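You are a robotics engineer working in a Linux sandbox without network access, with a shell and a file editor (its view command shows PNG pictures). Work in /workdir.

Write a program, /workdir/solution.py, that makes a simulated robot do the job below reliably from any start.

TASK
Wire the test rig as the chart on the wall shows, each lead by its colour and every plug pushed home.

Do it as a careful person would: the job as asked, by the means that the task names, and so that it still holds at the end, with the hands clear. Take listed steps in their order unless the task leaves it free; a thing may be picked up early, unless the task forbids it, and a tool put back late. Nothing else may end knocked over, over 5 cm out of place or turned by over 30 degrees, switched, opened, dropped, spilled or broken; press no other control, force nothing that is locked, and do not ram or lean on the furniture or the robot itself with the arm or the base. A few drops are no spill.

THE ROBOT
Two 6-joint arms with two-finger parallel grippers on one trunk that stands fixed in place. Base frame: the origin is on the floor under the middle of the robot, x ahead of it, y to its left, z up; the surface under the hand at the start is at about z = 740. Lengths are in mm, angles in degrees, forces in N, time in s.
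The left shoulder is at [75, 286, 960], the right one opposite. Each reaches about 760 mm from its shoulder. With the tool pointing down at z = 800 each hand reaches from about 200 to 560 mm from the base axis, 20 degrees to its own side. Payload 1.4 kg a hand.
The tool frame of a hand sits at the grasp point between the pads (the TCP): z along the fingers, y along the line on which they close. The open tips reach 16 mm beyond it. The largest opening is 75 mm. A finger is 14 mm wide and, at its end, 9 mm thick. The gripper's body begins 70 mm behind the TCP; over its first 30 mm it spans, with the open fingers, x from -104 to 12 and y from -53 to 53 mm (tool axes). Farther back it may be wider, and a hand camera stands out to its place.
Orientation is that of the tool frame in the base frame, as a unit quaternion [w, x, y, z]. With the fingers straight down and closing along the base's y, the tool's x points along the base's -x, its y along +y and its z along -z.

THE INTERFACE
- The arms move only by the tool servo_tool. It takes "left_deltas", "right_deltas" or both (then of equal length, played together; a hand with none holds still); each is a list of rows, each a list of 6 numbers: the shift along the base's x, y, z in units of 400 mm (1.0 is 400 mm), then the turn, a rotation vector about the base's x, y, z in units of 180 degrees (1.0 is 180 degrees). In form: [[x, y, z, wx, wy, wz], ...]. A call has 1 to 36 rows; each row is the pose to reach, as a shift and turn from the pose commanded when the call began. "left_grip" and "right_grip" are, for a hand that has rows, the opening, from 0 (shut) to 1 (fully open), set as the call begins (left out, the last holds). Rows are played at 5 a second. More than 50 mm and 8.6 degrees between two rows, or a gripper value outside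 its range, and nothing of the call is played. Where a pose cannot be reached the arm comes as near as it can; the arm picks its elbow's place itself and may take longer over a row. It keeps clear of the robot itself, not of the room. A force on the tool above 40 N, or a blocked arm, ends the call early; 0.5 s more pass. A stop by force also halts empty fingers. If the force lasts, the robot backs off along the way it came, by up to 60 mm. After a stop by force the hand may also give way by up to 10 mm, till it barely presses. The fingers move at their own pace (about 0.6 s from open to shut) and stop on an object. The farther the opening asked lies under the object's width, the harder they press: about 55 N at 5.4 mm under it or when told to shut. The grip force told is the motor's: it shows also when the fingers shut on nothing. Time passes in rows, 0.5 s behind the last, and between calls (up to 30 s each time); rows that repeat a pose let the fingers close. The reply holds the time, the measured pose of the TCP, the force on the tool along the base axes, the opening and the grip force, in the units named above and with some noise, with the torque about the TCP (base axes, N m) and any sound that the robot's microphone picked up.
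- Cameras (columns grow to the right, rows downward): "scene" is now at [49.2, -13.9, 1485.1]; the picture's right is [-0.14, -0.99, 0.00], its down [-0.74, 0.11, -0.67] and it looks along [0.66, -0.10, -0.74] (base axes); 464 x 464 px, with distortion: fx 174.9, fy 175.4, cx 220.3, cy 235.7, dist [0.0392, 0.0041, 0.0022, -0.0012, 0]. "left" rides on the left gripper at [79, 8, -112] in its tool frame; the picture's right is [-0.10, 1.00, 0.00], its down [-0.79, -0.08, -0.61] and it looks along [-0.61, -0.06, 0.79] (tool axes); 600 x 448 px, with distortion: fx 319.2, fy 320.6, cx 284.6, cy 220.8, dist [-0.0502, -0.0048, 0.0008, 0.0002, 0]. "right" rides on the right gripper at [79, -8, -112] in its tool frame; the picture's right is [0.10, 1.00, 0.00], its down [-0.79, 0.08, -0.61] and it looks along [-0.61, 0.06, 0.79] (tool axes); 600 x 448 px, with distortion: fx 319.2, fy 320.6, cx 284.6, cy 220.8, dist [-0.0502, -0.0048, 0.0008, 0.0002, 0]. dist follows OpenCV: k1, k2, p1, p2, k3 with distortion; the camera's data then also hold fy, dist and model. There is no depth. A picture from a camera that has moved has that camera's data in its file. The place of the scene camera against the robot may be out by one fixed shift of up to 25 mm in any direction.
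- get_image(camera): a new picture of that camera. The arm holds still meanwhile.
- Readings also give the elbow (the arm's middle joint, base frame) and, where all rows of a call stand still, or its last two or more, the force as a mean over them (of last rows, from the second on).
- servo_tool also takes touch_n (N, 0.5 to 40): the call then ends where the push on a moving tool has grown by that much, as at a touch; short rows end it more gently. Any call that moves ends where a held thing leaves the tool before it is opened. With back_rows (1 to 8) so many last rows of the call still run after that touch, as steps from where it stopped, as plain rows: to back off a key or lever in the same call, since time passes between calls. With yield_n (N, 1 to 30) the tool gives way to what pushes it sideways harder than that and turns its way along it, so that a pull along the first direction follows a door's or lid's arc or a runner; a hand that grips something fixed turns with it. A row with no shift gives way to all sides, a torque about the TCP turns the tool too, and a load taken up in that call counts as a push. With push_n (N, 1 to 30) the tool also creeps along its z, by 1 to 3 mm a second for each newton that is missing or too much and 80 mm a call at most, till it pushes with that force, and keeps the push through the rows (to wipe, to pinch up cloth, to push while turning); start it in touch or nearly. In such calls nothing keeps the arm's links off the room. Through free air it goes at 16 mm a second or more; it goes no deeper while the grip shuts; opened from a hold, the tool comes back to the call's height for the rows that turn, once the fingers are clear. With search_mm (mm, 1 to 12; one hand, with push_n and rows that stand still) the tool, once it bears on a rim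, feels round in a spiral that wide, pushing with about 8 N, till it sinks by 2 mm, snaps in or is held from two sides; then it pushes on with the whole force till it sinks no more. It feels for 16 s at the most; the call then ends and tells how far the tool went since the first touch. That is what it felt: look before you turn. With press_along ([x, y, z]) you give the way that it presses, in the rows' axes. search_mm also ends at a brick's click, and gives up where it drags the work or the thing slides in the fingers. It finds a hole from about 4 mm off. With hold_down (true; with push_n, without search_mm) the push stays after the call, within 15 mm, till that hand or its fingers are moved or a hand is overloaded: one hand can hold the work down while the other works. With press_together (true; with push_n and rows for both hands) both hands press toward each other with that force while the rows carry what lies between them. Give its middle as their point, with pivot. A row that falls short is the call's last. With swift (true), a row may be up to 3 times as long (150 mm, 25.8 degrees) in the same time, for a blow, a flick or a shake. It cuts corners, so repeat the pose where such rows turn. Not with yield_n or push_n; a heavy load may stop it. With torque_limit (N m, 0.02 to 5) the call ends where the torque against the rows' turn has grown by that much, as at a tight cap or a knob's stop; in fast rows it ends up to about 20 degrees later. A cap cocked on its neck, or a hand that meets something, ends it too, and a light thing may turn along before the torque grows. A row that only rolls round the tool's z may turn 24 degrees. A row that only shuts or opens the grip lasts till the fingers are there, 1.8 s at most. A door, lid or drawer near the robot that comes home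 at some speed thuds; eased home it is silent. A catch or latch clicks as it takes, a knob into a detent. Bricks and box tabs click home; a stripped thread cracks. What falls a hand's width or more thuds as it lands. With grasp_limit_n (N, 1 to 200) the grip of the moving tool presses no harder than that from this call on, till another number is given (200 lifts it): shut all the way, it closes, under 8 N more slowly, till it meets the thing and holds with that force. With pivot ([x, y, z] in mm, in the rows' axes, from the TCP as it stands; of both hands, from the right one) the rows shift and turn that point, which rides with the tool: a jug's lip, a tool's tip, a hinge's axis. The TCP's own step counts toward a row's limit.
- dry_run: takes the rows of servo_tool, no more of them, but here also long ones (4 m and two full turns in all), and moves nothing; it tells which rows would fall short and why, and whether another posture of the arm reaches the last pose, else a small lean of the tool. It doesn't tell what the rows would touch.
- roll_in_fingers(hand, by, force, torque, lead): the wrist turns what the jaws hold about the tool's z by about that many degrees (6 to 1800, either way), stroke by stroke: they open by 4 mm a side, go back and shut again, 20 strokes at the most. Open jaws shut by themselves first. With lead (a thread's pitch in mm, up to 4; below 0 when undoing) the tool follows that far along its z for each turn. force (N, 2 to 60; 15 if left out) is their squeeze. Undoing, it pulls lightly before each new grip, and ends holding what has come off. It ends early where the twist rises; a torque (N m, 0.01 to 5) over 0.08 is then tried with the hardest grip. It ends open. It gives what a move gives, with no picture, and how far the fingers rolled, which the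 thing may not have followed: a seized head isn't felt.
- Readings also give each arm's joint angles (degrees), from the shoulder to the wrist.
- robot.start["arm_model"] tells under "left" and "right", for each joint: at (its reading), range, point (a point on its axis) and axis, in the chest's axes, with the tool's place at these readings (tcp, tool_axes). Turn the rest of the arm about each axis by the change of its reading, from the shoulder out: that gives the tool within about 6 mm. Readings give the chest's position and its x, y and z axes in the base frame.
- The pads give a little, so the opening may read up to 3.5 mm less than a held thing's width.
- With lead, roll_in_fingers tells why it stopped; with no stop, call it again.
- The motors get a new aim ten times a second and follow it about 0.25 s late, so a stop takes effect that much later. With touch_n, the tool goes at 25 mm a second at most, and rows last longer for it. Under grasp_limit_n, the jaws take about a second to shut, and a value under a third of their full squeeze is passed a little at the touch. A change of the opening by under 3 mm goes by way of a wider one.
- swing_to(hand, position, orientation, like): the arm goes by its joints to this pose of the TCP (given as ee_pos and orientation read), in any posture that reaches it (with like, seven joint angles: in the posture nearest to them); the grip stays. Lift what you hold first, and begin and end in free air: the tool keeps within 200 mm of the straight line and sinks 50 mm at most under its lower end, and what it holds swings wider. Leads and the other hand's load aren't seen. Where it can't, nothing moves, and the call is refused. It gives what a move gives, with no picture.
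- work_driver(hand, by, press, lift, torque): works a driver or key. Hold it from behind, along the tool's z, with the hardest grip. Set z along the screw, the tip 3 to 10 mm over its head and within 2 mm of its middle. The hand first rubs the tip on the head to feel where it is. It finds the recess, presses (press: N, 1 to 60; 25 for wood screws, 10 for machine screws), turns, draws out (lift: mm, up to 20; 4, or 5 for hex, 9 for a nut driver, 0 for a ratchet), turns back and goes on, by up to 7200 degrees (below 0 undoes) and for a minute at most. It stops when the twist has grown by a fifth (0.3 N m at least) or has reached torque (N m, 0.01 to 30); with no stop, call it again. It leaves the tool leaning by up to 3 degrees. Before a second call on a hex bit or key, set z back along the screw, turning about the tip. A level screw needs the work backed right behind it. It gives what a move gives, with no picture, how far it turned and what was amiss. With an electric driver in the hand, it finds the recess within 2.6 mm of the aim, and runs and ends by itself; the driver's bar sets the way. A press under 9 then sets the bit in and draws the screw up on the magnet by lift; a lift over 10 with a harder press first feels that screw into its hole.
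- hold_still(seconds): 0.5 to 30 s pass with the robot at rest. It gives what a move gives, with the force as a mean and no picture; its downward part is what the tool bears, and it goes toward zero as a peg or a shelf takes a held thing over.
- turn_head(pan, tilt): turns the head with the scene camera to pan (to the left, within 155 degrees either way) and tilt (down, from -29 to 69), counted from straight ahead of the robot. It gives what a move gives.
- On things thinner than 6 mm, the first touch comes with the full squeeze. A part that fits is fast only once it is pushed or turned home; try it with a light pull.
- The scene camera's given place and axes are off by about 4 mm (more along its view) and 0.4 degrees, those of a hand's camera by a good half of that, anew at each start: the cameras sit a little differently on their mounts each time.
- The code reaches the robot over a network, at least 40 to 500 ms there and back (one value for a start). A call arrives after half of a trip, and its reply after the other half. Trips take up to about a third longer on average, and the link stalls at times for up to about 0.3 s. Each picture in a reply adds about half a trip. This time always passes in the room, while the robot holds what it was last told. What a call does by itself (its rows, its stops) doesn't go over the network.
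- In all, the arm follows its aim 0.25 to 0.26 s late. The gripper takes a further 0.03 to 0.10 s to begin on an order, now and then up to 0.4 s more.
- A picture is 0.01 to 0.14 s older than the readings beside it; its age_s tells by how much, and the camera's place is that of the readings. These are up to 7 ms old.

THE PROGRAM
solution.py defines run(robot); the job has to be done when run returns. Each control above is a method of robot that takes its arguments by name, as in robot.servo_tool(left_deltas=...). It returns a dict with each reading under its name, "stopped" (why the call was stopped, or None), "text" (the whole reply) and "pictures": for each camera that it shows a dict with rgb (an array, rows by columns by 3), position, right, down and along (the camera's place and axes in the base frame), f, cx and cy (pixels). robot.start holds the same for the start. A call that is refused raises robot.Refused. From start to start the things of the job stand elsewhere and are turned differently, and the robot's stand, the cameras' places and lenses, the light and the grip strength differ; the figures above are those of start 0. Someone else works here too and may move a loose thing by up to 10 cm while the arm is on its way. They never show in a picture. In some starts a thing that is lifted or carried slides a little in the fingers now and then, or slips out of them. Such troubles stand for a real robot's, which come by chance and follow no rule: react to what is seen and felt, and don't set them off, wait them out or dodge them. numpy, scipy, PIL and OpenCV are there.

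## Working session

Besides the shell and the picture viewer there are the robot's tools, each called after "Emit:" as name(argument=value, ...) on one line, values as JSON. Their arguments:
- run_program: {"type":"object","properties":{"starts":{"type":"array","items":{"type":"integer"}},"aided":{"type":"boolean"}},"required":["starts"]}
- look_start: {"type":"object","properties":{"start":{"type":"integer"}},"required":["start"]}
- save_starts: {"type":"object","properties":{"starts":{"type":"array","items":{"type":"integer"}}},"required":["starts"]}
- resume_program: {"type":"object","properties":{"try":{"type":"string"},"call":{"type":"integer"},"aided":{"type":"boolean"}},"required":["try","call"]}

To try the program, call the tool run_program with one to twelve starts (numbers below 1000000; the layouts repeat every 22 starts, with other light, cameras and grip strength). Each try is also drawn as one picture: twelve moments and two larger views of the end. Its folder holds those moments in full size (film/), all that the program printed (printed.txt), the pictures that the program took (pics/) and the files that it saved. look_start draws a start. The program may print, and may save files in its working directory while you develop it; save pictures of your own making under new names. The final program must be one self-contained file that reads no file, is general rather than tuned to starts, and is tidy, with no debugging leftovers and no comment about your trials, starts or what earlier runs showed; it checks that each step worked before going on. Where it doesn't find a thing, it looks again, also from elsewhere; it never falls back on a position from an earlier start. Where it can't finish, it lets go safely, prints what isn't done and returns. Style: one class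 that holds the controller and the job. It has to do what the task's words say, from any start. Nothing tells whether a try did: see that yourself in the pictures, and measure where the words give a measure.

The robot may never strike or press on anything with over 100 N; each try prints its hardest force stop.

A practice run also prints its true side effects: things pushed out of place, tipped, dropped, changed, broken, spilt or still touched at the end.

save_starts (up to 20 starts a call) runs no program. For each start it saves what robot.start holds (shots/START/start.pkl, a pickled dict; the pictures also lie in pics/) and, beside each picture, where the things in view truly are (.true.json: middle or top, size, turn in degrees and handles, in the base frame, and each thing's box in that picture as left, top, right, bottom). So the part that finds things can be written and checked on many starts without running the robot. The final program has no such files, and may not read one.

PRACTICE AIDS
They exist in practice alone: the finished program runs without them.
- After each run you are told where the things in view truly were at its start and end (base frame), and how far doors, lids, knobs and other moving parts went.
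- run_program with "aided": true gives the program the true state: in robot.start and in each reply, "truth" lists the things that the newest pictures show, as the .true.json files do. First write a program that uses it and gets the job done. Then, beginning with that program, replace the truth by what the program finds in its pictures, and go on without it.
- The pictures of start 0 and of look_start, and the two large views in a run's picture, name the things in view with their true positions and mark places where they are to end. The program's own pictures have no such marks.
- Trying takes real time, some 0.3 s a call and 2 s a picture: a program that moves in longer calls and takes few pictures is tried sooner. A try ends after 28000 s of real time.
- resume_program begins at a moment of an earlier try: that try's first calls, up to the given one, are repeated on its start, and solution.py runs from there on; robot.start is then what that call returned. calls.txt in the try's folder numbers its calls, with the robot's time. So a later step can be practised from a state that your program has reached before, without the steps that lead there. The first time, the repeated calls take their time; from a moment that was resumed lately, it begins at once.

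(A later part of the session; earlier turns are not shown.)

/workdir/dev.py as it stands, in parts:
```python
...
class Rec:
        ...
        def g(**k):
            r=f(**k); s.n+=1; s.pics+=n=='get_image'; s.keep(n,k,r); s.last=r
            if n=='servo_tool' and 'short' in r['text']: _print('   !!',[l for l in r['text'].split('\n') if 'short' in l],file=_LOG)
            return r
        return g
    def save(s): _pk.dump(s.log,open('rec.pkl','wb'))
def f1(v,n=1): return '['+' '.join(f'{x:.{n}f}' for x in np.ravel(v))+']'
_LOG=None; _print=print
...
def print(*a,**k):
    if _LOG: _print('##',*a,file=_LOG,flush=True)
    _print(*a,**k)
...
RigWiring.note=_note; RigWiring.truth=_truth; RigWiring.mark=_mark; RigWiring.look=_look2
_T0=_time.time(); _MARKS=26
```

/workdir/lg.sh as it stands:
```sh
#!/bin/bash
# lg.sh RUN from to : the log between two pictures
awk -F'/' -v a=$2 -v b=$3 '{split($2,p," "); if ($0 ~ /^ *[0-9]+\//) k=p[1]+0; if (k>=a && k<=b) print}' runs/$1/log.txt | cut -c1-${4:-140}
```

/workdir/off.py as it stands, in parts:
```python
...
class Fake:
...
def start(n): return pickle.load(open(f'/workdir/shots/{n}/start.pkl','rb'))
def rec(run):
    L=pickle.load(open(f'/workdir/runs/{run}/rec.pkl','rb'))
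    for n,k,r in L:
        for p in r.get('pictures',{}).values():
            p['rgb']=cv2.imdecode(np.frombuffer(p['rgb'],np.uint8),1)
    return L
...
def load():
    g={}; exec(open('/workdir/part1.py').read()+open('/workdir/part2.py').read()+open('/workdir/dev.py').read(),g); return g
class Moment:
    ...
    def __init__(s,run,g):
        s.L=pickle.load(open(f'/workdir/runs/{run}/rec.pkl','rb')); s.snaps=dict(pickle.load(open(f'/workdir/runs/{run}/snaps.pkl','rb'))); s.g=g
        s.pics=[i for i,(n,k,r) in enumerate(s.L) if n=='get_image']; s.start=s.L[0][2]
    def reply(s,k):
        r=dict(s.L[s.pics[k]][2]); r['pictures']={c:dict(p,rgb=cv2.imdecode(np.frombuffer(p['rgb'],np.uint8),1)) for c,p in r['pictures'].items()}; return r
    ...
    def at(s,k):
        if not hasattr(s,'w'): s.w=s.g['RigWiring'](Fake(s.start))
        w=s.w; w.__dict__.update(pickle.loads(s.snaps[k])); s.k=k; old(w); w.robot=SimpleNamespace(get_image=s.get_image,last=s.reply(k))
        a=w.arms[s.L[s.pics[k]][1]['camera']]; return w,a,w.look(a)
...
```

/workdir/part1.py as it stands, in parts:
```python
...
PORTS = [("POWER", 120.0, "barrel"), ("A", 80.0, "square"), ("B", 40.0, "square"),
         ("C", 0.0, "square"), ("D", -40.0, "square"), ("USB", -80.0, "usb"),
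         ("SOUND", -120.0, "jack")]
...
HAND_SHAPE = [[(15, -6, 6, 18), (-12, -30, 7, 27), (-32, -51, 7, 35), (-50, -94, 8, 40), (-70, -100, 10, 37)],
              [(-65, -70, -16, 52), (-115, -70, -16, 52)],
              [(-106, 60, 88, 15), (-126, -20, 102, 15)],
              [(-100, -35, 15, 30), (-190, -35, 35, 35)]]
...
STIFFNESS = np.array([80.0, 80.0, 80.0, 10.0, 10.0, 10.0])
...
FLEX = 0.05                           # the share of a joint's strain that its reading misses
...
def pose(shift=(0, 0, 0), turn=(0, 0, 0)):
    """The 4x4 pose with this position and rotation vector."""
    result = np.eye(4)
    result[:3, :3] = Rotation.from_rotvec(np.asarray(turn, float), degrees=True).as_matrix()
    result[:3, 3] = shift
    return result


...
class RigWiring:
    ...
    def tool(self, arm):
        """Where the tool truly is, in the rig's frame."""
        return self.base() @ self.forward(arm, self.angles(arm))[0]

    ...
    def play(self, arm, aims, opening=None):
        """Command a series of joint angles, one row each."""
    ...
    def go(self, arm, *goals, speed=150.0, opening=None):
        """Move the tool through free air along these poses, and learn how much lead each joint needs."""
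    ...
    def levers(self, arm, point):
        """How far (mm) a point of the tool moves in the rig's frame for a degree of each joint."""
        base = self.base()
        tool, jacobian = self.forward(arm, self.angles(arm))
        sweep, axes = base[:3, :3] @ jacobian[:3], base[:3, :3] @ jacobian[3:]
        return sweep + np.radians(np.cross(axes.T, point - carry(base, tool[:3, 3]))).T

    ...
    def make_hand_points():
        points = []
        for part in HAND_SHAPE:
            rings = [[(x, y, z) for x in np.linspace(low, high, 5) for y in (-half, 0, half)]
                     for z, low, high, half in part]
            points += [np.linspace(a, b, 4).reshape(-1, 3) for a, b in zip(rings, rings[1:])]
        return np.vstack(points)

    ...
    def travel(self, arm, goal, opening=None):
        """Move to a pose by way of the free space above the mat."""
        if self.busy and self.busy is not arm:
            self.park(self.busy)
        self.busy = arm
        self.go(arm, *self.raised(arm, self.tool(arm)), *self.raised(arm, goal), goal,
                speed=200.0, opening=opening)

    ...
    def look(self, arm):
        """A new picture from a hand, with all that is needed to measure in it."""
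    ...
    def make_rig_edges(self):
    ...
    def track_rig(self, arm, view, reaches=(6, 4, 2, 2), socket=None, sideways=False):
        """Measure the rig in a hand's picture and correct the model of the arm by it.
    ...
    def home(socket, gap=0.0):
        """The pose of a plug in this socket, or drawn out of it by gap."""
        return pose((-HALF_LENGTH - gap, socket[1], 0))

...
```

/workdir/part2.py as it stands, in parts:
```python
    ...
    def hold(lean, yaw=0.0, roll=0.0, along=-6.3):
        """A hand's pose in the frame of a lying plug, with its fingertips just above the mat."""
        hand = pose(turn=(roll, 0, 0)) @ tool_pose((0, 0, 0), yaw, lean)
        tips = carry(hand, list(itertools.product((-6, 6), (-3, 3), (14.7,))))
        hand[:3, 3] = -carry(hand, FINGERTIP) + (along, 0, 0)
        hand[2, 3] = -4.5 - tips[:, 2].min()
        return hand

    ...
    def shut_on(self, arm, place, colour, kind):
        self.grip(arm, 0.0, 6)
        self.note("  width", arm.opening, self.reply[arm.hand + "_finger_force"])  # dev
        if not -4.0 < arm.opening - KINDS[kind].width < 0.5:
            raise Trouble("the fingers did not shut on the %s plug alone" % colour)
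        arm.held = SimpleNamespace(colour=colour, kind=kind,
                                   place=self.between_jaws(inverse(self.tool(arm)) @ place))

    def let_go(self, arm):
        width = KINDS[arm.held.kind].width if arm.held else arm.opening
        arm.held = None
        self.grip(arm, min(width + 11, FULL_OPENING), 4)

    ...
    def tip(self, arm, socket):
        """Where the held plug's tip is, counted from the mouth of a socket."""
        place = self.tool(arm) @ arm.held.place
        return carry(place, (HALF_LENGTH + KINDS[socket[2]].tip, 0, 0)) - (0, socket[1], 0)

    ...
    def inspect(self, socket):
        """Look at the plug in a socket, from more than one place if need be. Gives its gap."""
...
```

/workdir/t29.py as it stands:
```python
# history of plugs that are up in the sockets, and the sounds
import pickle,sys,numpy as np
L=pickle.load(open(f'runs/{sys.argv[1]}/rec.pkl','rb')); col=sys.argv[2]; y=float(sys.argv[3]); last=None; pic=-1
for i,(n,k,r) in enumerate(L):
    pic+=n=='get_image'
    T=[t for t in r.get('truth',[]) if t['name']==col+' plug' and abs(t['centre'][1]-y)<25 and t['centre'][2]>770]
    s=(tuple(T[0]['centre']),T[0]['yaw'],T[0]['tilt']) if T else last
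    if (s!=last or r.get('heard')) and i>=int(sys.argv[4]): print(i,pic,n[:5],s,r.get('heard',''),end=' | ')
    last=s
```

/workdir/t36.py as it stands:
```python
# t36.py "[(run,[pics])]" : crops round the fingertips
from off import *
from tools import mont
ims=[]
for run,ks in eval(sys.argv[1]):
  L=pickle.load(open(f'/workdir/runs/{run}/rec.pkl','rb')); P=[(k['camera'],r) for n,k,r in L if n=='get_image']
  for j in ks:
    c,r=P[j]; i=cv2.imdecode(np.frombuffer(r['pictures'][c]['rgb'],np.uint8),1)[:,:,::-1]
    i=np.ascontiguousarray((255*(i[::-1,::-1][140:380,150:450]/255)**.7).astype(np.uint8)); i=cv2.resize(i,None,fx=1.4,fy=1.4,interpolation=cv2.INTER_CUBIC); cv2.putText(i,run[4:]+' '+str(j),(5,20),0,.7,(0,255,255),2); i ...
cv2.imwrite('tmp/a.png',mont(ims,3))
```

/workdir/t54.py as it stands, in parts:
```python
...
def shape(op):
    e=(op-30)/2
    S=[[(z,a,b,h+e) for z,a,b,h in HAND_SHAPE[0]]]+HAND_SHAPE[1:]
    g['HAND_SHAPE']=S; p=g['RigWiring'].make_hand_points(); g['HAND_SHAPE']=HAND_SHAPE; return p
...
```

```bash
cd /workdir && cat > t55.py <<'E'
import sys,pickle,numpy as np
from types import SimpleNamespace
np.set_printoptions(precision=1,suppress=True,linewidth=170)
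S=dict(pickle.load(open(f'runs/{sys.argv[1]}/snaps.pkl','rb')))
for k in eval(sys.argv[2]):
    d=pickle.loads(S[k]); a=d['busy']
    print(k,a.hand,a.q,'aim-q',a.aim-a.q,'base',d['state'][:4],'err',d['state'][a.lasting]+d['state'][a.passing])
E
python t55.py 027_start37 "[15,17,19,23,25,26,27,114,116,160,161,162,163,164,166,167]"; ./lg.sh 027_start34 95 112 150; ./lg.sh 027_start36 68 93 150
```

```text
15 right [ 53.2  72.8  36.3  31.2  59.2 -34.7] aim-q [ 0.1  1.2 -2.1  0.8 -0.6 -0.4] base [-490.2   49.2 -777.1    1. ] err [-1.1  0.3  0.5  3.8  0.6 -0.3]
17 right [ 53.6  78.8  33.1  25.7  59.7 -34.4] aim-q [ 0.2  1.5 -1.5  0.6  0.3  0.3] base [-489.9   48.9 -777.4    1.1] err [-1.2  0.3  0.8  4.3  0.5 -0.5]
19 right [ 53.1  79.9  31.7  26.2  58.9 -35.2] aim-q [-0.2  1.1 -0.5  0.4 -0.2 -0.3] base [-489.9   48.9 -777.4    1.1] err [-1.2  0.2  0.8  4.3  0.5 -0.4]
23 right [ 53.6  57.9  63.7  17.1  59.1 -34.8] aim-q [ 0.1  1.1  0.3 -0.2 -0.5 -0.4] base [-489.8   48.3 -776.7    1. ] err [-1.1  0.3  0.8  4.1  0.5 -0.4]
25 right [ 53.3  63.5  64.9  12.2  57.9 -37.2] aim-q [-0.2  0.9  0.7 -1.2 -0.4  0.3] base [-489.8   48.3 -776.7    1. ] err [-1.   0.3  0.8  4.1  0.5 -0.3]
26 right [ 59.7  63.1  58.1  26.1 127.3  50.7] aim-q [-0.4  0.9 -1.3  0.  -0.5 -0.4] base [-489.8   48.3 -776.7    1. ] err [-1.   0.3  0.8  4.1  0.5 -0.3]
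27 right [ 57.7  66.   50.3  29.7 125.9  48.8] aim-q [-0.3  0.9 -0.8  0.5 -0.4 -0.1] base [-489.4   49.  -777.8    1.1] err [-1.2 -0.   0.4  4.5  0.9 -0.9]
114 left [ 42.8  38.2 100.7   7.6  52.9 -44.3] aim-q [ 0.3  1.   0.3 -0.4 -0.6 -0.3] base [-488.2   48.4 -778.8    1.2] err [ 2.  -0.2  0.4  2.1  1.7 -1. ]
116 left [ 42.5  45.6 101.3   1.2  51.9 -45.5] aim-q [-0.2  0.7 -0.2 -1.2 -0.6 -0.5] base [-488.2   48.4 -778.8    1.2] err [ 2.  -0.2  0.3  2.2  2.1 -0.9]
160 right [32.2 15.7 99.5 58.9 89.7 32.3] aim-q [ 0.1 -1.   0.7 -0.4 -0.5 -0.4] base [-488.2   48.5 -778.7    1.2] err [-0.9 -0.2  0.8  4.6  0.6 -0. ]
161 left [ 50.3  78.   17.4  74.3  74.8 -60.6] aim-q [ 0.1  1.6 -3.   1.5 -0.4 -0.7] base [-488.2   48.5 -778.7    1.2] err [ 2.  -0.1  0.3  2.1  1.9 -1.1]
162 right [31.8 17.1 96.2 57.4 92.3 31.9] aim-q [ 0.4  1.  -1.  -0.2  0.3  0.5] base [-488.2   48.5 -778.7    1.2] err [-1.  -0.2  0.7  4.5  0.6 -0.1]
163 right [ 32.3  14.9 100.3  59.4  89.4  32.7] aim-q [ 0.2 -0.1 -0.   0.2 -0.3  0.2] base [-488.2   48.5 -778.7    1.2] err [-1.  -0.2  0.7  4.5  0.6 -0.1]
164 left [ 49.9  77.   17.3  73.9  74.3 -63.4] aim-q [ 0.4  3.4 -4.3  3.  -0.1 -0.2] base [-488.2   48.5 -778.7    1.2] err [ 2.  -0.1  0.3  2.1  1.9 -1.1]
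166 right [32.4 16.3 99.5 59.  89.7 32.3] aim-q [ 0.1 -0.1  0.5  0.4  0.2  0.3] base [-488.2   48.5 -778.7    1.2] err [-1.  -0.3  0.8  4.6  0.6 -0. ]
167 left [ 50.1  74.2  23.   71.   74.7 -62.3] aim-q [ 0.3  5.9 -9.5  5.6 -0.4 -0.6] base [-488.2   48.5 -778.7    1.2] err [ 2.  -0.1  0.3  2.1  1.9 -1.1]
 341/ 95   gap SOUND [(0.6, 0.74), (0.6, 0.72), (0.6, 0.7), (6.3, 0.48), (10.7, 0.43)] cover 0.99 rig 0.78 
 341/ 95   inspect SOUND [0 0 80] 0.78 237 [1.2 2.1 0.9 0.1 -0.4 0.4]
 341/ 95 ===== white CAMERA clock 813.9 real 1160
 343/ 96 seen white [-49 -381] [('[-50 -379]', -72, np.float64(0.99))]
 343/ 96 turning white
## white plug for CAMERA: the white plug is out of reach
 347/ 97 ===== white CAMERA clock 826.6 real 1174
 349/ 98 seen white [-50 -379] [('[-50 -379]', -72, np.float64(1.09)), ('[-163 -44]', 103, np.float64(0.88))]
 349/ 98 turning white
## white plug for CAMERA: the white plug is out of reach
 353/ 99 ===== white USB clock 838.1 real 1186
 355/100 seen white [-163 -44] [('[-163 -51]', 107, np.float64(1.03))]
 355/100 taking white right [0 -45 0]
 357/101   hover [-164.9 -46.3 -35.8] 107 1.03 0.86
 359/102   at 14 [-165.3 -45.8 -34.1] 106 0.72 miss [-0.3 -0.2 11.1]
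 361/103   at 0 [-164.4 -45.9 -34.1] 107 0.7 miss [0.4 -0.4 0.3]
 362/103   width 15.6 58.4
 365/104   rig 0.9 558 [0.0 0.5] [-0.6 0.1 -0.3 0.2 0.1 -0.0]
 367/105   rig 0.89 432 [0.2 -0.4 -0.1 0.0 0.0 -0.1]
 367/105   held 0.86 69 [0.2 0.9 -0.2]
 367/105   before [-4.8 1.3 5.3]
 369/105   push 0.0 [1.1 -1.2 4.5] T[534 -131 786] -89.0 91
 373/105   trimmed [0.4 0.7 2.9] T[534 -130 784] -88.0 91
 374/105   push 3.5 [0.6 -0.4 3.1] T[535 -130 785] -89.0 91
 375/105   push 3.5 [5.1 -1.0 0.3] T[539 -130 783] -88.0 88
 376/105   heard snap
 376/105   push 17.5 [9.7 -0.6 0.6] T[543 -130 783] -88.0 88
 377/105   push 3.5 [10.2 -0.4 1.0] T[543 -130 783] -88.0 88
 381/106   gap USB [(0.4, 0.7), (0.7, 0.69), (0.6, 0.64), (8.7, 0.38), (11.0, 0.38)] cover 0.86 rig 0.64 T[543 -130 783] -89.0 88
 381/106   inspect USB [0 0 80] 0.64 112 [1.5 1.0 2.0 0.1 -0.4 0.2]
 381/106 ===== white CAMERA clock 902.5 real 1287
 383/107 seen white [-50 -379] [('[-56 -364]', -68, np.float64(0.85))]
 383/107 turning white
 385/108   with right hold [3 -30 12] to [-120 -260] -40
 387/109   hover [-55.9 -364.4 -35.6] -69 1.02 0.82
 389/110   at 14 [-56.4 -364.7 -35.4] -69 0.79 miss [-0.2 -1.2 15.4]
 391/111   at 0 [-57.0 -364.6 -36.5] -69 0.79 miss [-0.5 -1.4 14.0]
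 393/112   at 12 [-57.1 -364.2 -36.3] -68 0.7 miss [-0.1 -1.6 13.6]
 229/ 68   gap POWER [(1.4, 0.78), (1.4, 0.83), (1.4, 0.83), (6.8, 0.54), (11.8, 0.45)] cover 1.0 rig 0.75 T[444 70 782] -90.0 90
 229/ 68   inspect POWER [0 0 80] 0.75 168 [1.0 0.6 0.6 -0.1 -0.1 0.2]
 229/ 68 ===== purple SPEAKER clock 491.2 real 714
 232/ 69 seen purple [-101 -422] [('[-100 -420]', -87, np.float64(1.09))]
 232/ 69 taking purple right [0 -45 0]
 234/ 70   hover [-97.6 -422.4 -38.1] -89 1.01 0.71
 236/ 71   at 14 [-98.7 -422.7 -37.2] -89 0.86 miss [-0.9 -0.1 10.6]
 238/ 72   at 0 [-98.6 -424.0 -37.6] -89 0.8 miss [-1.7 0.5 0.6]
 239/ 72   width 10.8 51.0
 242/ 73   rig 0.66 361 [-0.5 -0.8] [-0.8 -0.0 -1.1 0.3 0.2 -0.1]
 244/ 74   rig 0.8 377 [0.9 -0.3 0.3 -0.1 -0.1 0.2]
 244/ 74   held 0.68 37 [-0.0 -0.9 -13.9]
## purple plug for SPEAKER: the purple plug does not sit right in the fingers
 251/ 74 ===== purple SPEAKER clock 538.5 real 781
 253/ 75 seen purple [-90 -371] [('[-92 -370]', -10, np.float64(1.08)), ('[-117 -95]', 73, np.float64(1.02))]
 253/ 75 taking purple right [0 -45 0]
 255/ 76   hover [-88.7 -372.5 -36.5] -4 0.9 0.63
 257/ 77   at 14 [-87.9 -372.0 -37.3] -3 0.56 miss [0.3 -1.1 13.2]
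 259/ 78   at 0 [-87.9 -371.4 -38.9] -4 0.61 miss [-1.4 0.4 4.0]
 261/ 79   at 12 [-87.9 -371.4 -38.3] -3 0.42 miss [2.7 -0.4 8.3]
 263/ 80   at 0 [-88.0 -371.1 -35.7] -2 0.58 miss [3.1 -1.4 0.4]
## purple plug for SPEAKER: the arm was stopped: stopped in row 1 (right hand): the force on the tool passed its limit at 40 N (the readings are from 
 267/ 80 ===== purple SOUND clock 562.9 real 811
 269/ 81 seen purple [-117 -95] [('[-117 -96]', 72, np.float64(1.15))]
 269/ 81 taking purple right [0 -45 0]
 271/ 82   hover [-116.2 -91.1 -37.5] 73 0.99 0.84
 273/ 83   at 14 [-117.3 -91.7 -36.1] 73 0.97 miss [0.4 0.6 10.8]
 275/ 84   at 0 [-117.2 -91.6 -36.3] 73 0.92 miss [1.2 0.9 3.6]
 277/ 85   at 12 [-117.3 -91.1 -36.0] 72 0.9 miss [-1.0 -1.3 8.4]
 279/ 86   at 0 [-117.4 -90.9 -36.1] 72 0.91 miss [-0.6 -2.7 1.4]
 280/ 86   width 11.0 51.3
 283/ 87   rig 0.84 692 [0.0 0.0] [-0.7 -0.4 -0.6 0.1 0.2 0.1]
 285/ 88   rig 0.82 590 [-0.1 -0.2 -0.1 0.0 0.0 0.1]
 285/ 88   held 0.76 46 [0.1 1.1 1.8]
 285/ 88   before [-4.2 0.9 3.5]
 286/ 88   push 0.0 [-0.2 -0.7 2.4] 
 287/ 88   trimmed [-1.0 -0.1 1.9] 
 288/ 88   push 3.5 [5.9 2.3 7.1] 
 289/ 88   push 3.5 [6.1 1.1 -5.1] 
 290/ 88   push 17.5 [6.3 1.5 -6.9] 
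## While pushing: the arm was stopped: stopped in row 18 (right hand): the force on the tool passed its limit at 40 N (the readings are from after the
 293/ 88   push 3.5 [3.6 -0.3 -9.2] 
 295/ 89   rig 0.83 695 [0.0 0.0] [-0.3 0.7 -0.0 0.1 0.0 0.1]
 297/ 90   rig 0.84 603 [0.2 -0.6 -0.1 0.0 0.0 -0.0]
 297/ 90   held 0.93 49 [-0.1 0.4 -2.8]
 297/ 90   before [-4.3 0.9 4.6]
 298/ 90   push 0.0 [-1.0 0.1 1.8] 
 298/ 90   trimmed [-1.0 0.1 1.8] 
 299/ 90   push 3.5 [5.8 1.9 7.1] 
 300/ 90   push 3.5 [10.5 -1.7 -1.6] 
 301/ 90   push 17.5 [14.9 -1.4 -1.6] 
 302/ 90   heard snap
 302/ 90   push 24.5 [17.9 -0.6 -1.2] 
 303/ 90   push 3.5 [18.6 -0.4 -0.8] 
 307/ 91   gap SOUND [(2.0, 0.67), (2.0, 0.67), (2.0, 0.66), (7.3, 0.55), (7.3, 0.61)] cover 0.98 rig 0.77 
 307/ 91   inspect SOUND [0 0 80] 0.77 289 [-1.0 -0.9 -1.3 -0.3 0.2 0.2]
 311/ 92   width 11.5 50.8
 312/ 92   push 3.5 [11.6 -0.9 -0.3] 
 313/ 92   push 17.5 [13.7 -1.2 -0.0] 
 314/ 92   push 24.5 [13.7 -1.3 -0.3] 
 315/ 92   push 3.5 [14.3 -1.1 0.4] 
 319/ 93   gap SOUND [(0.8, 0.63), (0.8, 0.64), (0.9, 0.63), (5.7, 0.48), (10.5, 0.31)] cover 0.99 rig 0.82 
 319/ 93   inspect SOUND [0 0 80] 0.82 304 [-0.7 -0.5 -0.8 -0.2 0.1 0.2]
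 319/ 93 ===== white CAMERA clock 675.0 real 978
```

```bash
cd /workdir && grep -l "resume\|b64\|base64" *.py; cat job5.py | head -60; sed -n 335,350p runs/027_start38/calls.txt; cat > t56.py <<'E'
import sys,pickle,numpy as np,glob,re
from types import SimpleNamespace
E=[]
for run in sorted(glob.glob('runs/02[347]_*')):
    try: S=dict(pickle.load(open(f'{run}/snaps.pkl','rb')))
    except Exception: continue
    for l in open(run+'/log.txt'):
        m=re.match(r' *\d+/ *(\d+) +(at 0|held|inspect|seen)',l)
        if m and int(m[1]) in S:
            d=pickle.loads(S[int(m[1])]); a=d['busy']; E.append((m[2],a.q[2],run[5:],int(m[1]),a.hand))
for k in ('at 0','held','inspect','seen'):
    L=sorted([e for e in E if e[0]==k],key=lambda e:e[1]); print(k,len(L),[(round(e[1]),e[2],e[3]) for e in L[:22]])
E
python t56.py
```

```text
def run(robot):
    rec=Rec(robot); w=RigWiring(rec); w.state[:4]=(-530,80,-778,0)
    a=w.arms['left']; w.park(w.arms['right'])
    Q=tool_pose((-150,150,80),0,45); P0=tool_pose((-190,120,120),10,30)
    def probe(tag):
        for i in range(2):
            a.sag[:]=0; w.go(a,P0); a.sag[:]=0; w.go(a,Q); print(tag,f1(difference(w.tool(a),Q)))
    probe('before')
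    for i,(off,turn) in enumerate([((10,0,5),(0,2,0)),((-6,8,-9),(2,0,-2)),((0,0,0),(0,0,0))]):
        a.command=pose(a.command[:3,3]+off,turn)@pose(-a.command[:3,3])@a.command
        probe('desync')
        goal=w.forward(a,a.q)[0]; x,y,z,ww=Rotation.from_matrix(goal[:3,:3]).as_quat(); t=w.reply['clock']
        w.reply=rec.swing_to(hand='left',position=goal[:3,3].tolist(),orientation=[ww,x,y,z],like=list(w.reply['left_joint angles']))
        print('swing',round(w.reply['clock']-t,1),f1(difference(w.read_tool('left'),goal)),w.reply['text'].split('\n')[-1][:150])
        a.command=goal; a.aim=a.q; w.take_readings(a)
        probe('after ')
    # what makes the arm count as blocked: shut fingers on the mat
    def resync():
        w.go(a,tool_pose((-40,250,40),0,45)@pose((0,0,-60)))
        goal=w.forward(a,a.q)[0]; x,y,z,ww=Rotation.from_matrix(goal[:3,:3]).as_quat()
        w.reply=rec.swing_to(hand='left',position=goal[:3,3].tolist(),orientation=[ww,x,y,z],like=list(w.reply['left_joint angles'])); a.command=goal; a.aim=a.q; w.take_readings(a)
    G=tool_pose((-200,250,-28),0,45); tip=carry(G,FINGERTIP)
    for name,F in [('tri22',np.r_[np.linspace(3,22,8),np.linspace(19,3,4)]),('tri22slow',np.r_[np.linspace(3,22,16),np.linspace(19,3,6)]),('tri26',np.r_[np.linspace(3,26,8),np.linspace(22,3,4)]),('dwell10',np.r_[np.linspace(3,10,4),10,10]),('dwell14',np.r_[np.linspace(3,14,4),14,14]),('dwell22',np.r_[np.linspace(3,22,8),22,22,np.linspace(22,3,5)])]:
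        w.go(a,pose((0,0,30))@G,opening=0.0); w.go(a,G,speed=40.)
        try: w.press(a,G,tip,*np.outer(F,(0,0,-1))); print(name,'ok',f1(difference(a.command,w.read_tool('left'))))
        except Trouble as e: print(name,str(e)[20:70]); resync()
    w.go(a,Q)
335 694.6 s servo_tool
336 699.5 s servo_tool
337 701.2 s servo_tool
338 702.8 s servo_tool
339 704.9 s servo_tool
340 709.6 s servo_tool
341 709.8 s get_image
342 711.8 s servo_tool
343 713.2 s servo_tool
344 714.7 s servo_tool
345 714.8 s get_image
346 720.0 s servo_tool
347 720.2 s get_image
348 722.8 s servo_tool
349 725.1 s servo_tool
350 726.7 s servo_tool
at 0 501 [(32, '027_start37', 19), (33, '027_start37', 17), (57, '027_start42', 140), (57, '027_start42', 68), (57, '027_start42', 70), (58, '027_start42', 138), (58, '027_start42', 66), (61, '027_start41', 45), (61, '027_start32', 17), (62, '027_start41', 47), (62, '027_start41', 49), (63, '027_start28', 17), (64, '027_start40', 86), (65, '024_start6', 17), (65, '027_start37', 25), (65, '027_start28', 19), (74, '027_start40', 56), (76, '023_start3', 17), (76, '027_start40', 17), (78, '027_start37', 151), (80, '024_start9', 70), (82, '023_start0', 17)]
held 336 [(48, '027_start37', 124), (50, '027_start37', 27), (55, '027_start40', 58), (58, '027_start32', 19), (61, '027_start37', 121), (62, '027_start37', 118), (63, '027_start37', 126), (65, '024_start5', 43), (66, '023_start3', 26), (66, '024_start6', 44), (67, '027_start40', 65), (67, '027_start28', 35), (67, '023_start4', 40), (69, '023_start8', 51), (70, '023_start8', 46), (70, '023_start8', 40), (70, '023_start8', 44), (70, '023_start8', 42), (70, '023_start8', 133), (71, '023_start8', 48), (73, '027_start39', 45), (75, '023_start0', 40)]
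inspect 697 [(14, '024_start5', 115), (17, '027_start40', 146), (18, '027_start40', 129), (19, '027_start40', 66), (21, '023_start3', 27), (26, '023_start0', 108), (26, '023_start0', 41), (26, '027_start41', 226), (26, '027_start41', 195), (28, '024_start6', 56), (28, '027_start40', 133), (29, '024_start5', 63), (29, '027_start28', 43), (29, '027_start41', 214), (29, '027_start33', 161), (29, '027_start33', 41), (30, '024_start6', 141), (30, '027_start39', 113), (30, '024_start12', 46), (30, '024_start13', 27), (31, '024_start13', 122), (31, '023_start4', 41)]
seen 500 [(26, '027_start39', 40), (33, '024_start6', 23), (34, '023_start0', 21), (36, '027_start28', 23), (36, '024_start6', 50), (37, '023_start3', 21), (38, '027_start28', 37), (38, '023_start8', 72), (39, '027_start37', 29), (39, '027_start36', 35), (39, '023_start2', 21), (40, '027_start37', 21), (41, '023_start8', 35), (41, '027_start33', 21), (41, '024_start13', 21), (42, '024_start11', 21), (43, '024_start14', 35), (43, '023_start10', 16), (44, '023_start2', 36), (45, '027_start37', 113), (45, '027_start32', 21), (45, '027_start40', 60)]
```

```bash
cd /workdir && cat > res.py <<'E'
# python res.py RUN PIC JOBFILE : builds a solution.py that goes on from just before that picture; prints the call to resume at
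import sys,pickle,base64,zlib,re
run,k,job=sys.argv[1],int(sys.argv[2]),sys.argv[3]
snap=dict(pickle.load(open(f'runs/{run}/snaps.pkl','rb')))[k]
calls=[int(l.split()[0]) for l in open(f'runs/{run}/calls.txt') if 'get_image' in l]
src=''.join(open(f).read() for f in ('part1.py','part2.py','dev.py'))+f'''
import base64,zlib
def run(robot):
    global _LOG; _LOG=open('log.txt','w')
    globals()['MOST_TRIES']=6
    rec=Rec(robot); w=object.__new__(RigWiring); w.__dict__.update(_pk.loads(zlib.decompress(base64.b64decode({base64.b64encode(zlib.compress(snap))!r}))))
    w.robot=rec; w.reply=robot.start; w.rig_edges=w.make_rig_edges(); w.hand_points=w.make_hand_points(); upgrade(w)
    try: job(w)
    except Exception: _tb.print_exc(); print(_tb.format_exc())
    finally: rec.save(); _pk.dump(w.__dict__.get('snaps'),open('snaps.pkl','wb')); print('clock',w.reply['clock'],'calls',rec.n,'pics',rec.pics,'real',round(_time.time()-_T0))
'''+open(job).read()
open('solution.py','w').write(src); print('resume',run,'at call',calls[k]-1)
E
python - <<'E'
s=open('/workdir/dev.py').read()
s=s.replace("""    def save(s): _pk.dump(s.log,open('rec.pkl','wb'))""","""    def save(s):
        for i in range(0,len(s.log),150): _pk.dump(s.log[i:i+150],open(f'rec{i//150:02d}.pkl','wb'))""")
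s=s.replace("_T0=_time.time()","def upgrade(w): pass\n_T0=_time.time()")
open('/workdir/dev.py','w').write(s)
s=open('/workdir/off.py').read()
s=s.replace("def rec(run):\n    L=pickle.load(open(f'/workdir/runs/{run}/rec.pkl','rb'))","def record(run):\n    import glob\n    return [x for f in sorted(glob.glob(f'/workdir/runs/{run}/rec*.pkl')) for x in pickle.load(open(f,'rb'))]\ndef rec(run):\n    L=record(run)")
s=s.replace("s.L=pickle.load(open(f'/workdir/runs/{run}/rec.pkl','rb')); s.snaps","s.L=record(run); s.snaps")
s=s.replace("s.g['RigWiring'](Fake(s.start))","s.g['RigWiring'](Fake(s.start if 'arm_model' in s.start and 'left' in s.start['pictures'] else start(0)))")
open('/workdir/off.py','w').write(s)
E
grep -l "rec.pkl" *.py; df -h /workdir | tail -1; du -sh runs
cat > jam1.py <<'E'
def shove(w,arm,socket,rows):
    per=(1+FLEX)*np.degrees(np.degrees(w.levers(arm,np.array([0,socket[1],0])))/1000/STIFFNESS)
    try: w.play(arm,[arm.link+np.array(f)@per for f in rows])
    except Trouble as t: print(t)
    print('  tip',f1(w.tip(arm,socket)),'snap',w.snapped,'F',w.reply[arm.hand+'_ft_force'],'T',w.reply[arm.hand+'_torque'])
def job(w):
    socket=PORTS[6]; gap=w.inspect(socket); place, hold = w.home(socket, gap), w.hold(48); arm=w.arms['right']
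    w.travel(arm, pose((-10, 0, 28)) @ place @ hold, opening=26.)
    w.track_rig(arm, w.look(arm)); w.go(arm, place @ hold, speed=40.0); w.shut_on(arm, place, 'purple', socket[2]); w.snapped=False
    w.look(arm)
    for F,S in ((10,3),(14,4),(18,5),(24,5)):
        print('F',F,S)
        up=[(f,0,0) for f in np.linspace(3,F,5)]
        shove(w,arm,socket,up+[(F,S*np.cos(t),S*np.sin(t)) for t in np.radians(np.arange(0,720,60))]+up[::-1])
        if w.snapped: break
    shove(w,arm,socket,[(0,0,0)]*2); w.let_go(arm); w.go(arm, pose((-12, 0, 32)) @ w.tool(arm), speed=80.0); w.inspect(socket)
E
python res.py 027_start38 107 jam1.py
```

```text
solution.py
t29.py
t3.py
t33.py
t34.py
t35.py
t36.py
t38.py
/dev/vda        252G  2.0G   80G   3% /
485M	runs
resume 027_start38 at call 344
```

Emit:
resume_program(try="027_start38", call=344, aided=true)

```text
start 38: the program ran to its end; ended at 755 s after 17 calls; force stops 0; side effects: none; picture: runs/029_start38/film.png
truly, at the start (base frame, mm): red lead middle [207.0, 85.0, 743.0]; red plug middle [219.0, 259.0, 746.0], turned -4.0 degrees; red plug middle [194.0, -90.0, 746.0], turned 176.0 degrees; yellow lead middle [290.0, 142.0, 743.0]; yellow plug middle [313.0, 316.0, 746.0], turned -7.0 degrees; yellow plug middle [267.0, -34.0, 746.0], turned 173.0 degrees; blue lead middle [399.0, 124.0, 743.0]; blue plug middle [410.0, 300.0, 746.0], turned -4.0 degrees; blue plug middle [387.0, -52.0, 746.0], turned 176.0 degrees; green lead middle [230.0, -343.0, 743.0]; green plug middle [243.0, -167.0, 746.0], turned -4.0 degrees; green plug middle [217.0, -519.0, 746.0], turned 176.0 degrees; white lead middle [365.0, -236.0, 744.0]; white plug middle [317.0, -69.0, 746.0], turned 16.0 degrees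; white plug middle [415.0, -403.0, 747.0], turned -163.0 degrees; purple lead middle [382.0, -319.0, 743.0]
truly, at the end (base frame, mm): red lead middle [379.0, 146.0, 766.0]; red plug middle [444.0, 272.0, 782.0], turned -90.0 degrees; red plug middle [441.0, 20.0, 781.0], turned -89.0 degrees; yellow lead middle [364.0, 52.0, 765.0]; yellow plug middle [425.0, 194.0, 748.0], turned -57.0 degrees; yellow plug middle [445.0, -59.0, 782.0], turned -91.0 degrees; blue lead middle [356.0, 46.0, 761.0]; blue plug middle [445.0, 108.0, 782.0], turned -90.0 degrees; blue plug middle [445.0, -20.0, 782.0], turned -90.0 degrees; green lead middle [230.0, -343.0, 743.0]; green plug middle [243.0, -167.0, 746.0], turned -4.0 degrees; white lead middle [407.0, -281.0, 778.0]; white plug middle [443.0, -182.0, 782.0], turned -83.0 degrees; white plug middle [444.0, -390.0, 782.0], turned -90.0 degrees; purple lead middle [379.0, -345.0, 766.0]; purple plug middle [443.0, -220.0, 782.0], turned -90.0 degrees
F 10 3
  tip [10.1 -1.6 0.7] snap False F [-4.5, -0.3, 3.2] T [0.0, 0.19, 0.02]
F 14 4
  tip [11.0 -1.0 1.3] snap False F [-5.8, 0.0, 2.4] T [0.01, -0.06, 0.01]
F 18 5
  tip [11.3 -0.7 2.4] snap False F [-2.9, -0.3, -0.5] T [-0.02, -0.04, -0.04]
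F 24 5
the arm was stopped: stopped in row 14 (right hand): the arm was blocked; the commanded pose is now the measured one
  tip [11.5 0.3 5.1] snap False F [-0.6, -0.2, -0.8] T [0.02, -0.11, 0.03]
  tip [11.5 0.2 5.0] snap False F [-0.1, 0.1, 2.1] T [0.01, -0.07, 0.0]
clock 754.4 calls 17 pics 4 real 631
```

```bash
cd /workdir; d=$(ls -td runs/* | head -1); echo $d; ls $d $d/pics | head -30; cat $d/log.txt | cut -c1-200; cat t3.py t34.py
```

```text
runs/029_start38
runs/029_start38:
calls.txt
film
film.png
log.txt
pics
printed.txt
rec00.pkl
snaps.pkl
solution.py

runs/029_start38/pics:
395_right.json
395_right.png
397_right.json
397_right.png
400_right.json
400_right.png
411_right.json
411_right.png
   2/  0   gap SOUND [(3.4, 0.56), (3.6, 0.7), (3.6, 0.7), (3.7, 0.67), (10.8, 0.32)] cover 0.86 rig 0.68 
   2/  0   inspect SOUND [0 0 80] 0.68 188 [0.6 0.3 0.2 0.1 -0.1 0.0]
   6/  1   width 11.5 54.4
## F 10 3
##   tip [10.1 -1.6 0.7] snap False F [-4.5, -0.3, 3.2] T [0.0, 0.19, 0.02]
## F 14 4
##   tip [11.0 -1.0 1.3] snap False F [-5.8, 0.0, 2.4] T [0.01, -0.06, 0.01]
## F 18 5
##   tip [11.3 -0.7 2.4] snap False F [-2.9, -0.3, -0.5] T [-0.02, -0.04, -0.04]
## F 24 5
## the arm was stopped: stopped in row 14 (right hand): the arm was blocked; the commanded pose is now the measured one
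##   tip [11.5 0.3 5.1] snap False F [-0.6, -0.2, -0.8] T [0.02, -0.11, 0.03]
##   tip [11.5 0.2 5.0] snap False F [-0.1, 0.1, 2.1] T [0.01, -0.07, 0.0]
  17/  3   gap SOUND [(3.0, 0.42), (3.0, 0.46), (3.1, 0.5), (3.2, 0.54), (8.7, 0.29)] cover 0.75 rig 0.77 
  17/  3   inspect SOUND [0 0 80] 0.77 212 [0.8 1.4 0.4 0.1 -0.2 0.2]
## clock 754.4 calls 17 pics 4 real 631
from off import *
from tools import mont
L=pickle.load(open(f'/workdir/runs/{sys.argv[1]}/rec.pkl','rb')); P=[(k['camera'],r) for n,k,r in L if n=='get_image']; ims=[]
for j in eval(sys.argv[2]):
    c,r=P[j]; i=cv2.imdecode(np.frombuffer(r['pictures'][c]['rgb'],np.uint8),1)[:,:,::-1]
    i=np.ascontiguousarray((255*((i if c=='scene' else i[::-1,::-1])[:448]/255)**.7).astype(np.uint8)); cv2.putText(i,str(j),(5,30),0,1,(0,255,255),2); ims.append(i)
cv2.imwrite('tmp/a.png',mont(ims,3 if len(ims)>4 else 2,0.7 if len(ims)>4 else 1))
# every stop: where the hand and the elbow were, and where it was going
from off import *
import re
g=load(); globals().update(g)
def ypl(G): return f"yaw {np.degrees(np.arctan2(-G[0,1],G[1,1])):.0f} lean {np.degrees(np.arctan2(G[0,2]*G[1,1]-G[1,2]*G[0,1],-G[2,2])):.0f}"
def R(q): w,x,y,z=q; return Rotation.from_quat([x,y,z,w]).as_matrix()
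for run in sys.argv[1:]:
    L=pickle.load(open(f'runs/{run}/rec.pkl','rb')); pic=-1; prev=None
    for i,(n,k,r) in enumerate(L):
        pic+=n=='get_image'
        if n=='servo_tool' and (r['stopped'] or 'out of reach' in r['text']):
            h='left' if 'left_deltas' in k else 'right'; D=np.array(k[h+'_deltas'])*np.repeat([400,180],3); d=D[-1]
            why=r['stopped'][10:80].split(';')[0] if r['stopped'] else [l for l in r['text'].split('\n') if 'out of reach' in l][0][:90]
            why=re.sub(r'the arm was blocked|\((left|right) hand\)','',why)
            print(run[9:],i,pic,h[0],len(D),why,'| from',f1(prev[h+'_ee_pos'],0),ypl(R(prev[h+'_orientation'])),'to',f1(prev[h+'_ee_pos']+d[:3],0),ypl(pose(turn=d[3:])[:3,:3]@R(prev[h+'_orientation'])),'| at',f1(r[h+'_ee_pos'],0),ypl(R(r[h+'_orientation'])),'q',f1(r[h+'_joint angles'],0))
        if 'left_ee_pos' in r: prev=r
```

```bash
cd /workdir && sed -i "s#pickle.load(open(f'/workdir/runs/{sys.argv\[1\]}/rec.pkl','rb'))#record(sys.argv[1])#" t3.py && sed -i "s#pickle.load(open(f'runs/{run}/rec.pkl','rb'))#record(run)#" t34.py t36.py t29.py; python t3.py 029_start38 "[0,1,2,3]"
```

```text
(no output)
```

View /workdir/tmp/a.png

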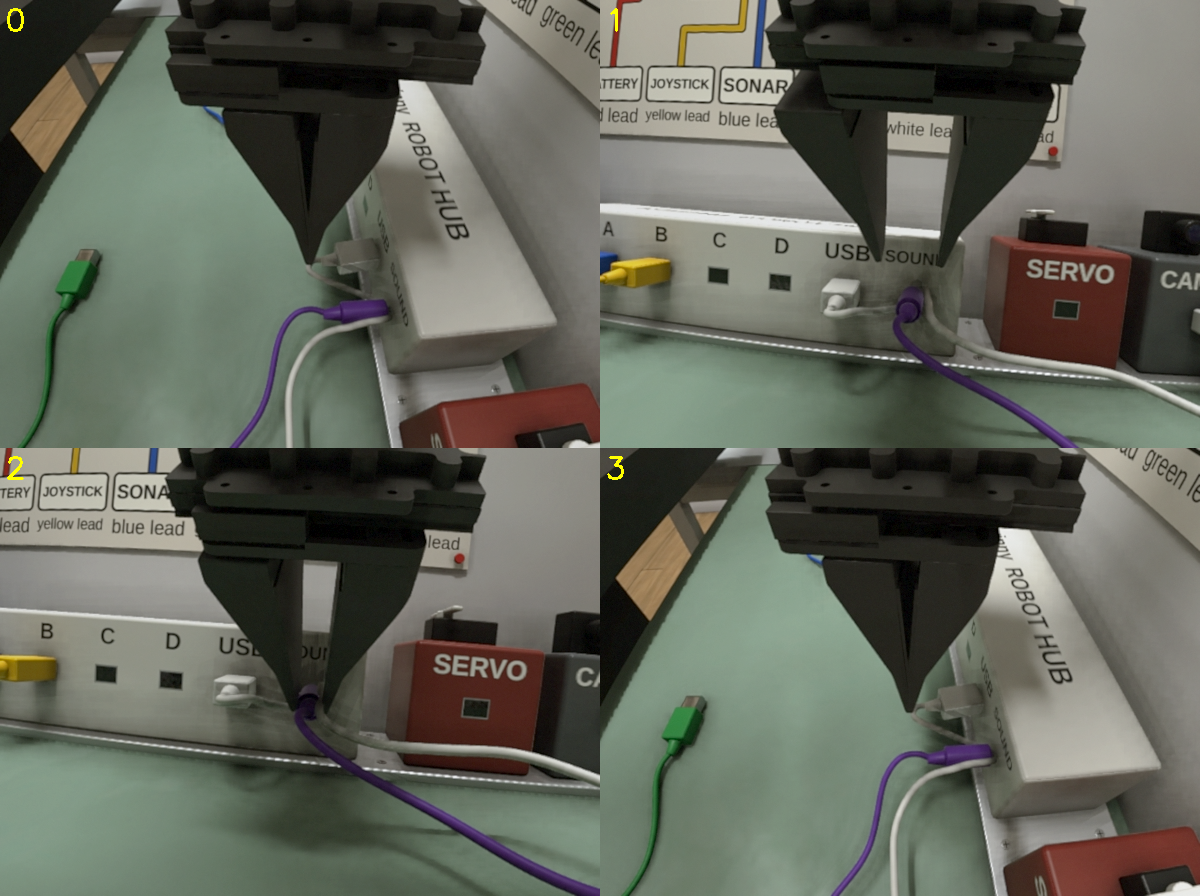

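```bash
cd /workdir && cp part1.py old/part1_027.py && cp part2.py old/part2_027.py && cat ed.py && cat > t57.py <<'E'
from off import *
globals().update(load())
D=[(r,30) for r in pickle.load(open('runs/026_start0/dry.pkl','rb'))]+[(r,r[3][4]) for r in pickle.load(open('runs/028_start0/dry.pkl','rb'))]
B=[(r,o) for r,o in D if r[4] and 'body' in r[4][1] and abs(r[3][0])<330]
P=np.array([r[1] for r,o in B]); X=np.array([r[4][2] for r,o in B]); O=np.array([o for r,o in B],float); new=O!=30
def solid(rings,n=4):
    R=[np.array([(x,y,z) for x in np.linspace(lo,hi,5) for y in (-h,0,h)]) for z,lo,hi,h in rings]
    return np.vstack([np.linspace(a,b,n).reshape(-1,3) for a,b in zip(R,R[1:])])
def need(shape,front,slope=3,mid=824,half=36):
    f=solid(shape[0]); rest=np.vstack([solid(s) for s in shape[1:]])
    pts=np.vstack([f,rest]); sp=np.vstack([np.sign(f)*(0,.5,0),0*rest])
    W=np.einsum('nij,nkj->nki',P[:,:3,:3],pts+O[:,None,None]*sp)+P[:,None,:3,3]
    n=front-W[...,0]-np.maximum(abs(W[...,2]-mid)-half,0)*slope
    return n.max(1)
pc=[0,1,5,25,50,75,95,99,100]
for sh,fr,sl in (([[(z,a,b,h-15) for z,a,b,h in HAND_SHAPE[0]]]+HAND_SHAPE[1:],168,3),
  ([[(15,-6,6,3),(-12,-30,7,12),(-32,-51,7,20),(-50,-94,8,25),(-70,-100,10,22)],[(-65,-70,-16,55),(-115,-70,-16,55)]]+HAND_SHAPE[2:],166,3),
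  ([[(15,-6,6,3),(-12,-30,7,12),(-32,-51,7,20),(-50,-94,8,24),(-70,-100,10,22)],[(-65,-70,-16,55),(-115,-70,-16,55)]]+HAND_SHAPE[2:],166,5),):
    n=need(sh,fr,sl); k=(X<225)
    print(np.percentile((X-n)[new],pc),np.percentile((X-n)[~new&k],pc),np.percentile((X-n)[~new&~k],pc))
E
python t57.py
```

```text
def sub(path,*pairs):
    s=open(path).read()
    for a,b in zip(pairs[::2],pairs[1::2]):
        assert s.count(a)==1,(s.count(a),a)
        s=s.replace(a,b)
    open(path,'w').write(s)
def method(path,name,new):
    """replace a whole method (with its decorator) by new text; new='' deletes it"""
    import re
    s=open(path).read()
    m=re.search(r'(    @staticmethod\n)?    def %s\(.*?(?=\n    @staticmethod|\n    def |\n    # ---|\Z)'%name,s,re.S)
    assert m,name
    s=s[:m.start()]+(new.strip('\n')+'\n' if new else '')+s[m.end()+(0 if new else 1):]
    open(path,'w').write(s)
[-53.62 -49.84 -43.22  -6.    -3.79  -2.48   0.02   1.     1.  ] [-81.72 -72.6  -26.16  -5.35  -2.83  -1.     3.87   9.06  17.73] [-41.73 -35.61 -18.5  -11.91  -5.96  -2.55   0.14   4.54  12.22]
[-51.62 -47.84 -41.22  -4.17  -2.    -0.79   1.     1.73   2.07] [-79.72 -70.6  -24.16  -4.7   -1.54   0.87   5.76  11.06  19.73] [-39.73 -33.61 -16.5   -9.91  -4.67  -2.31   1.41   6.54  14.22]
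[-45.09 -41.31 -34.69  -3.7   -1.59  -0.1    1.     1.73   2.07] [-75.82 -63.39 -16.96  -3.61  -1.08   1.08   5.76  16.35  26.33] [-36.63 -31.83 -16.24  -9.27  -4.53  -2.15   1.8   13.53  36.86]
```

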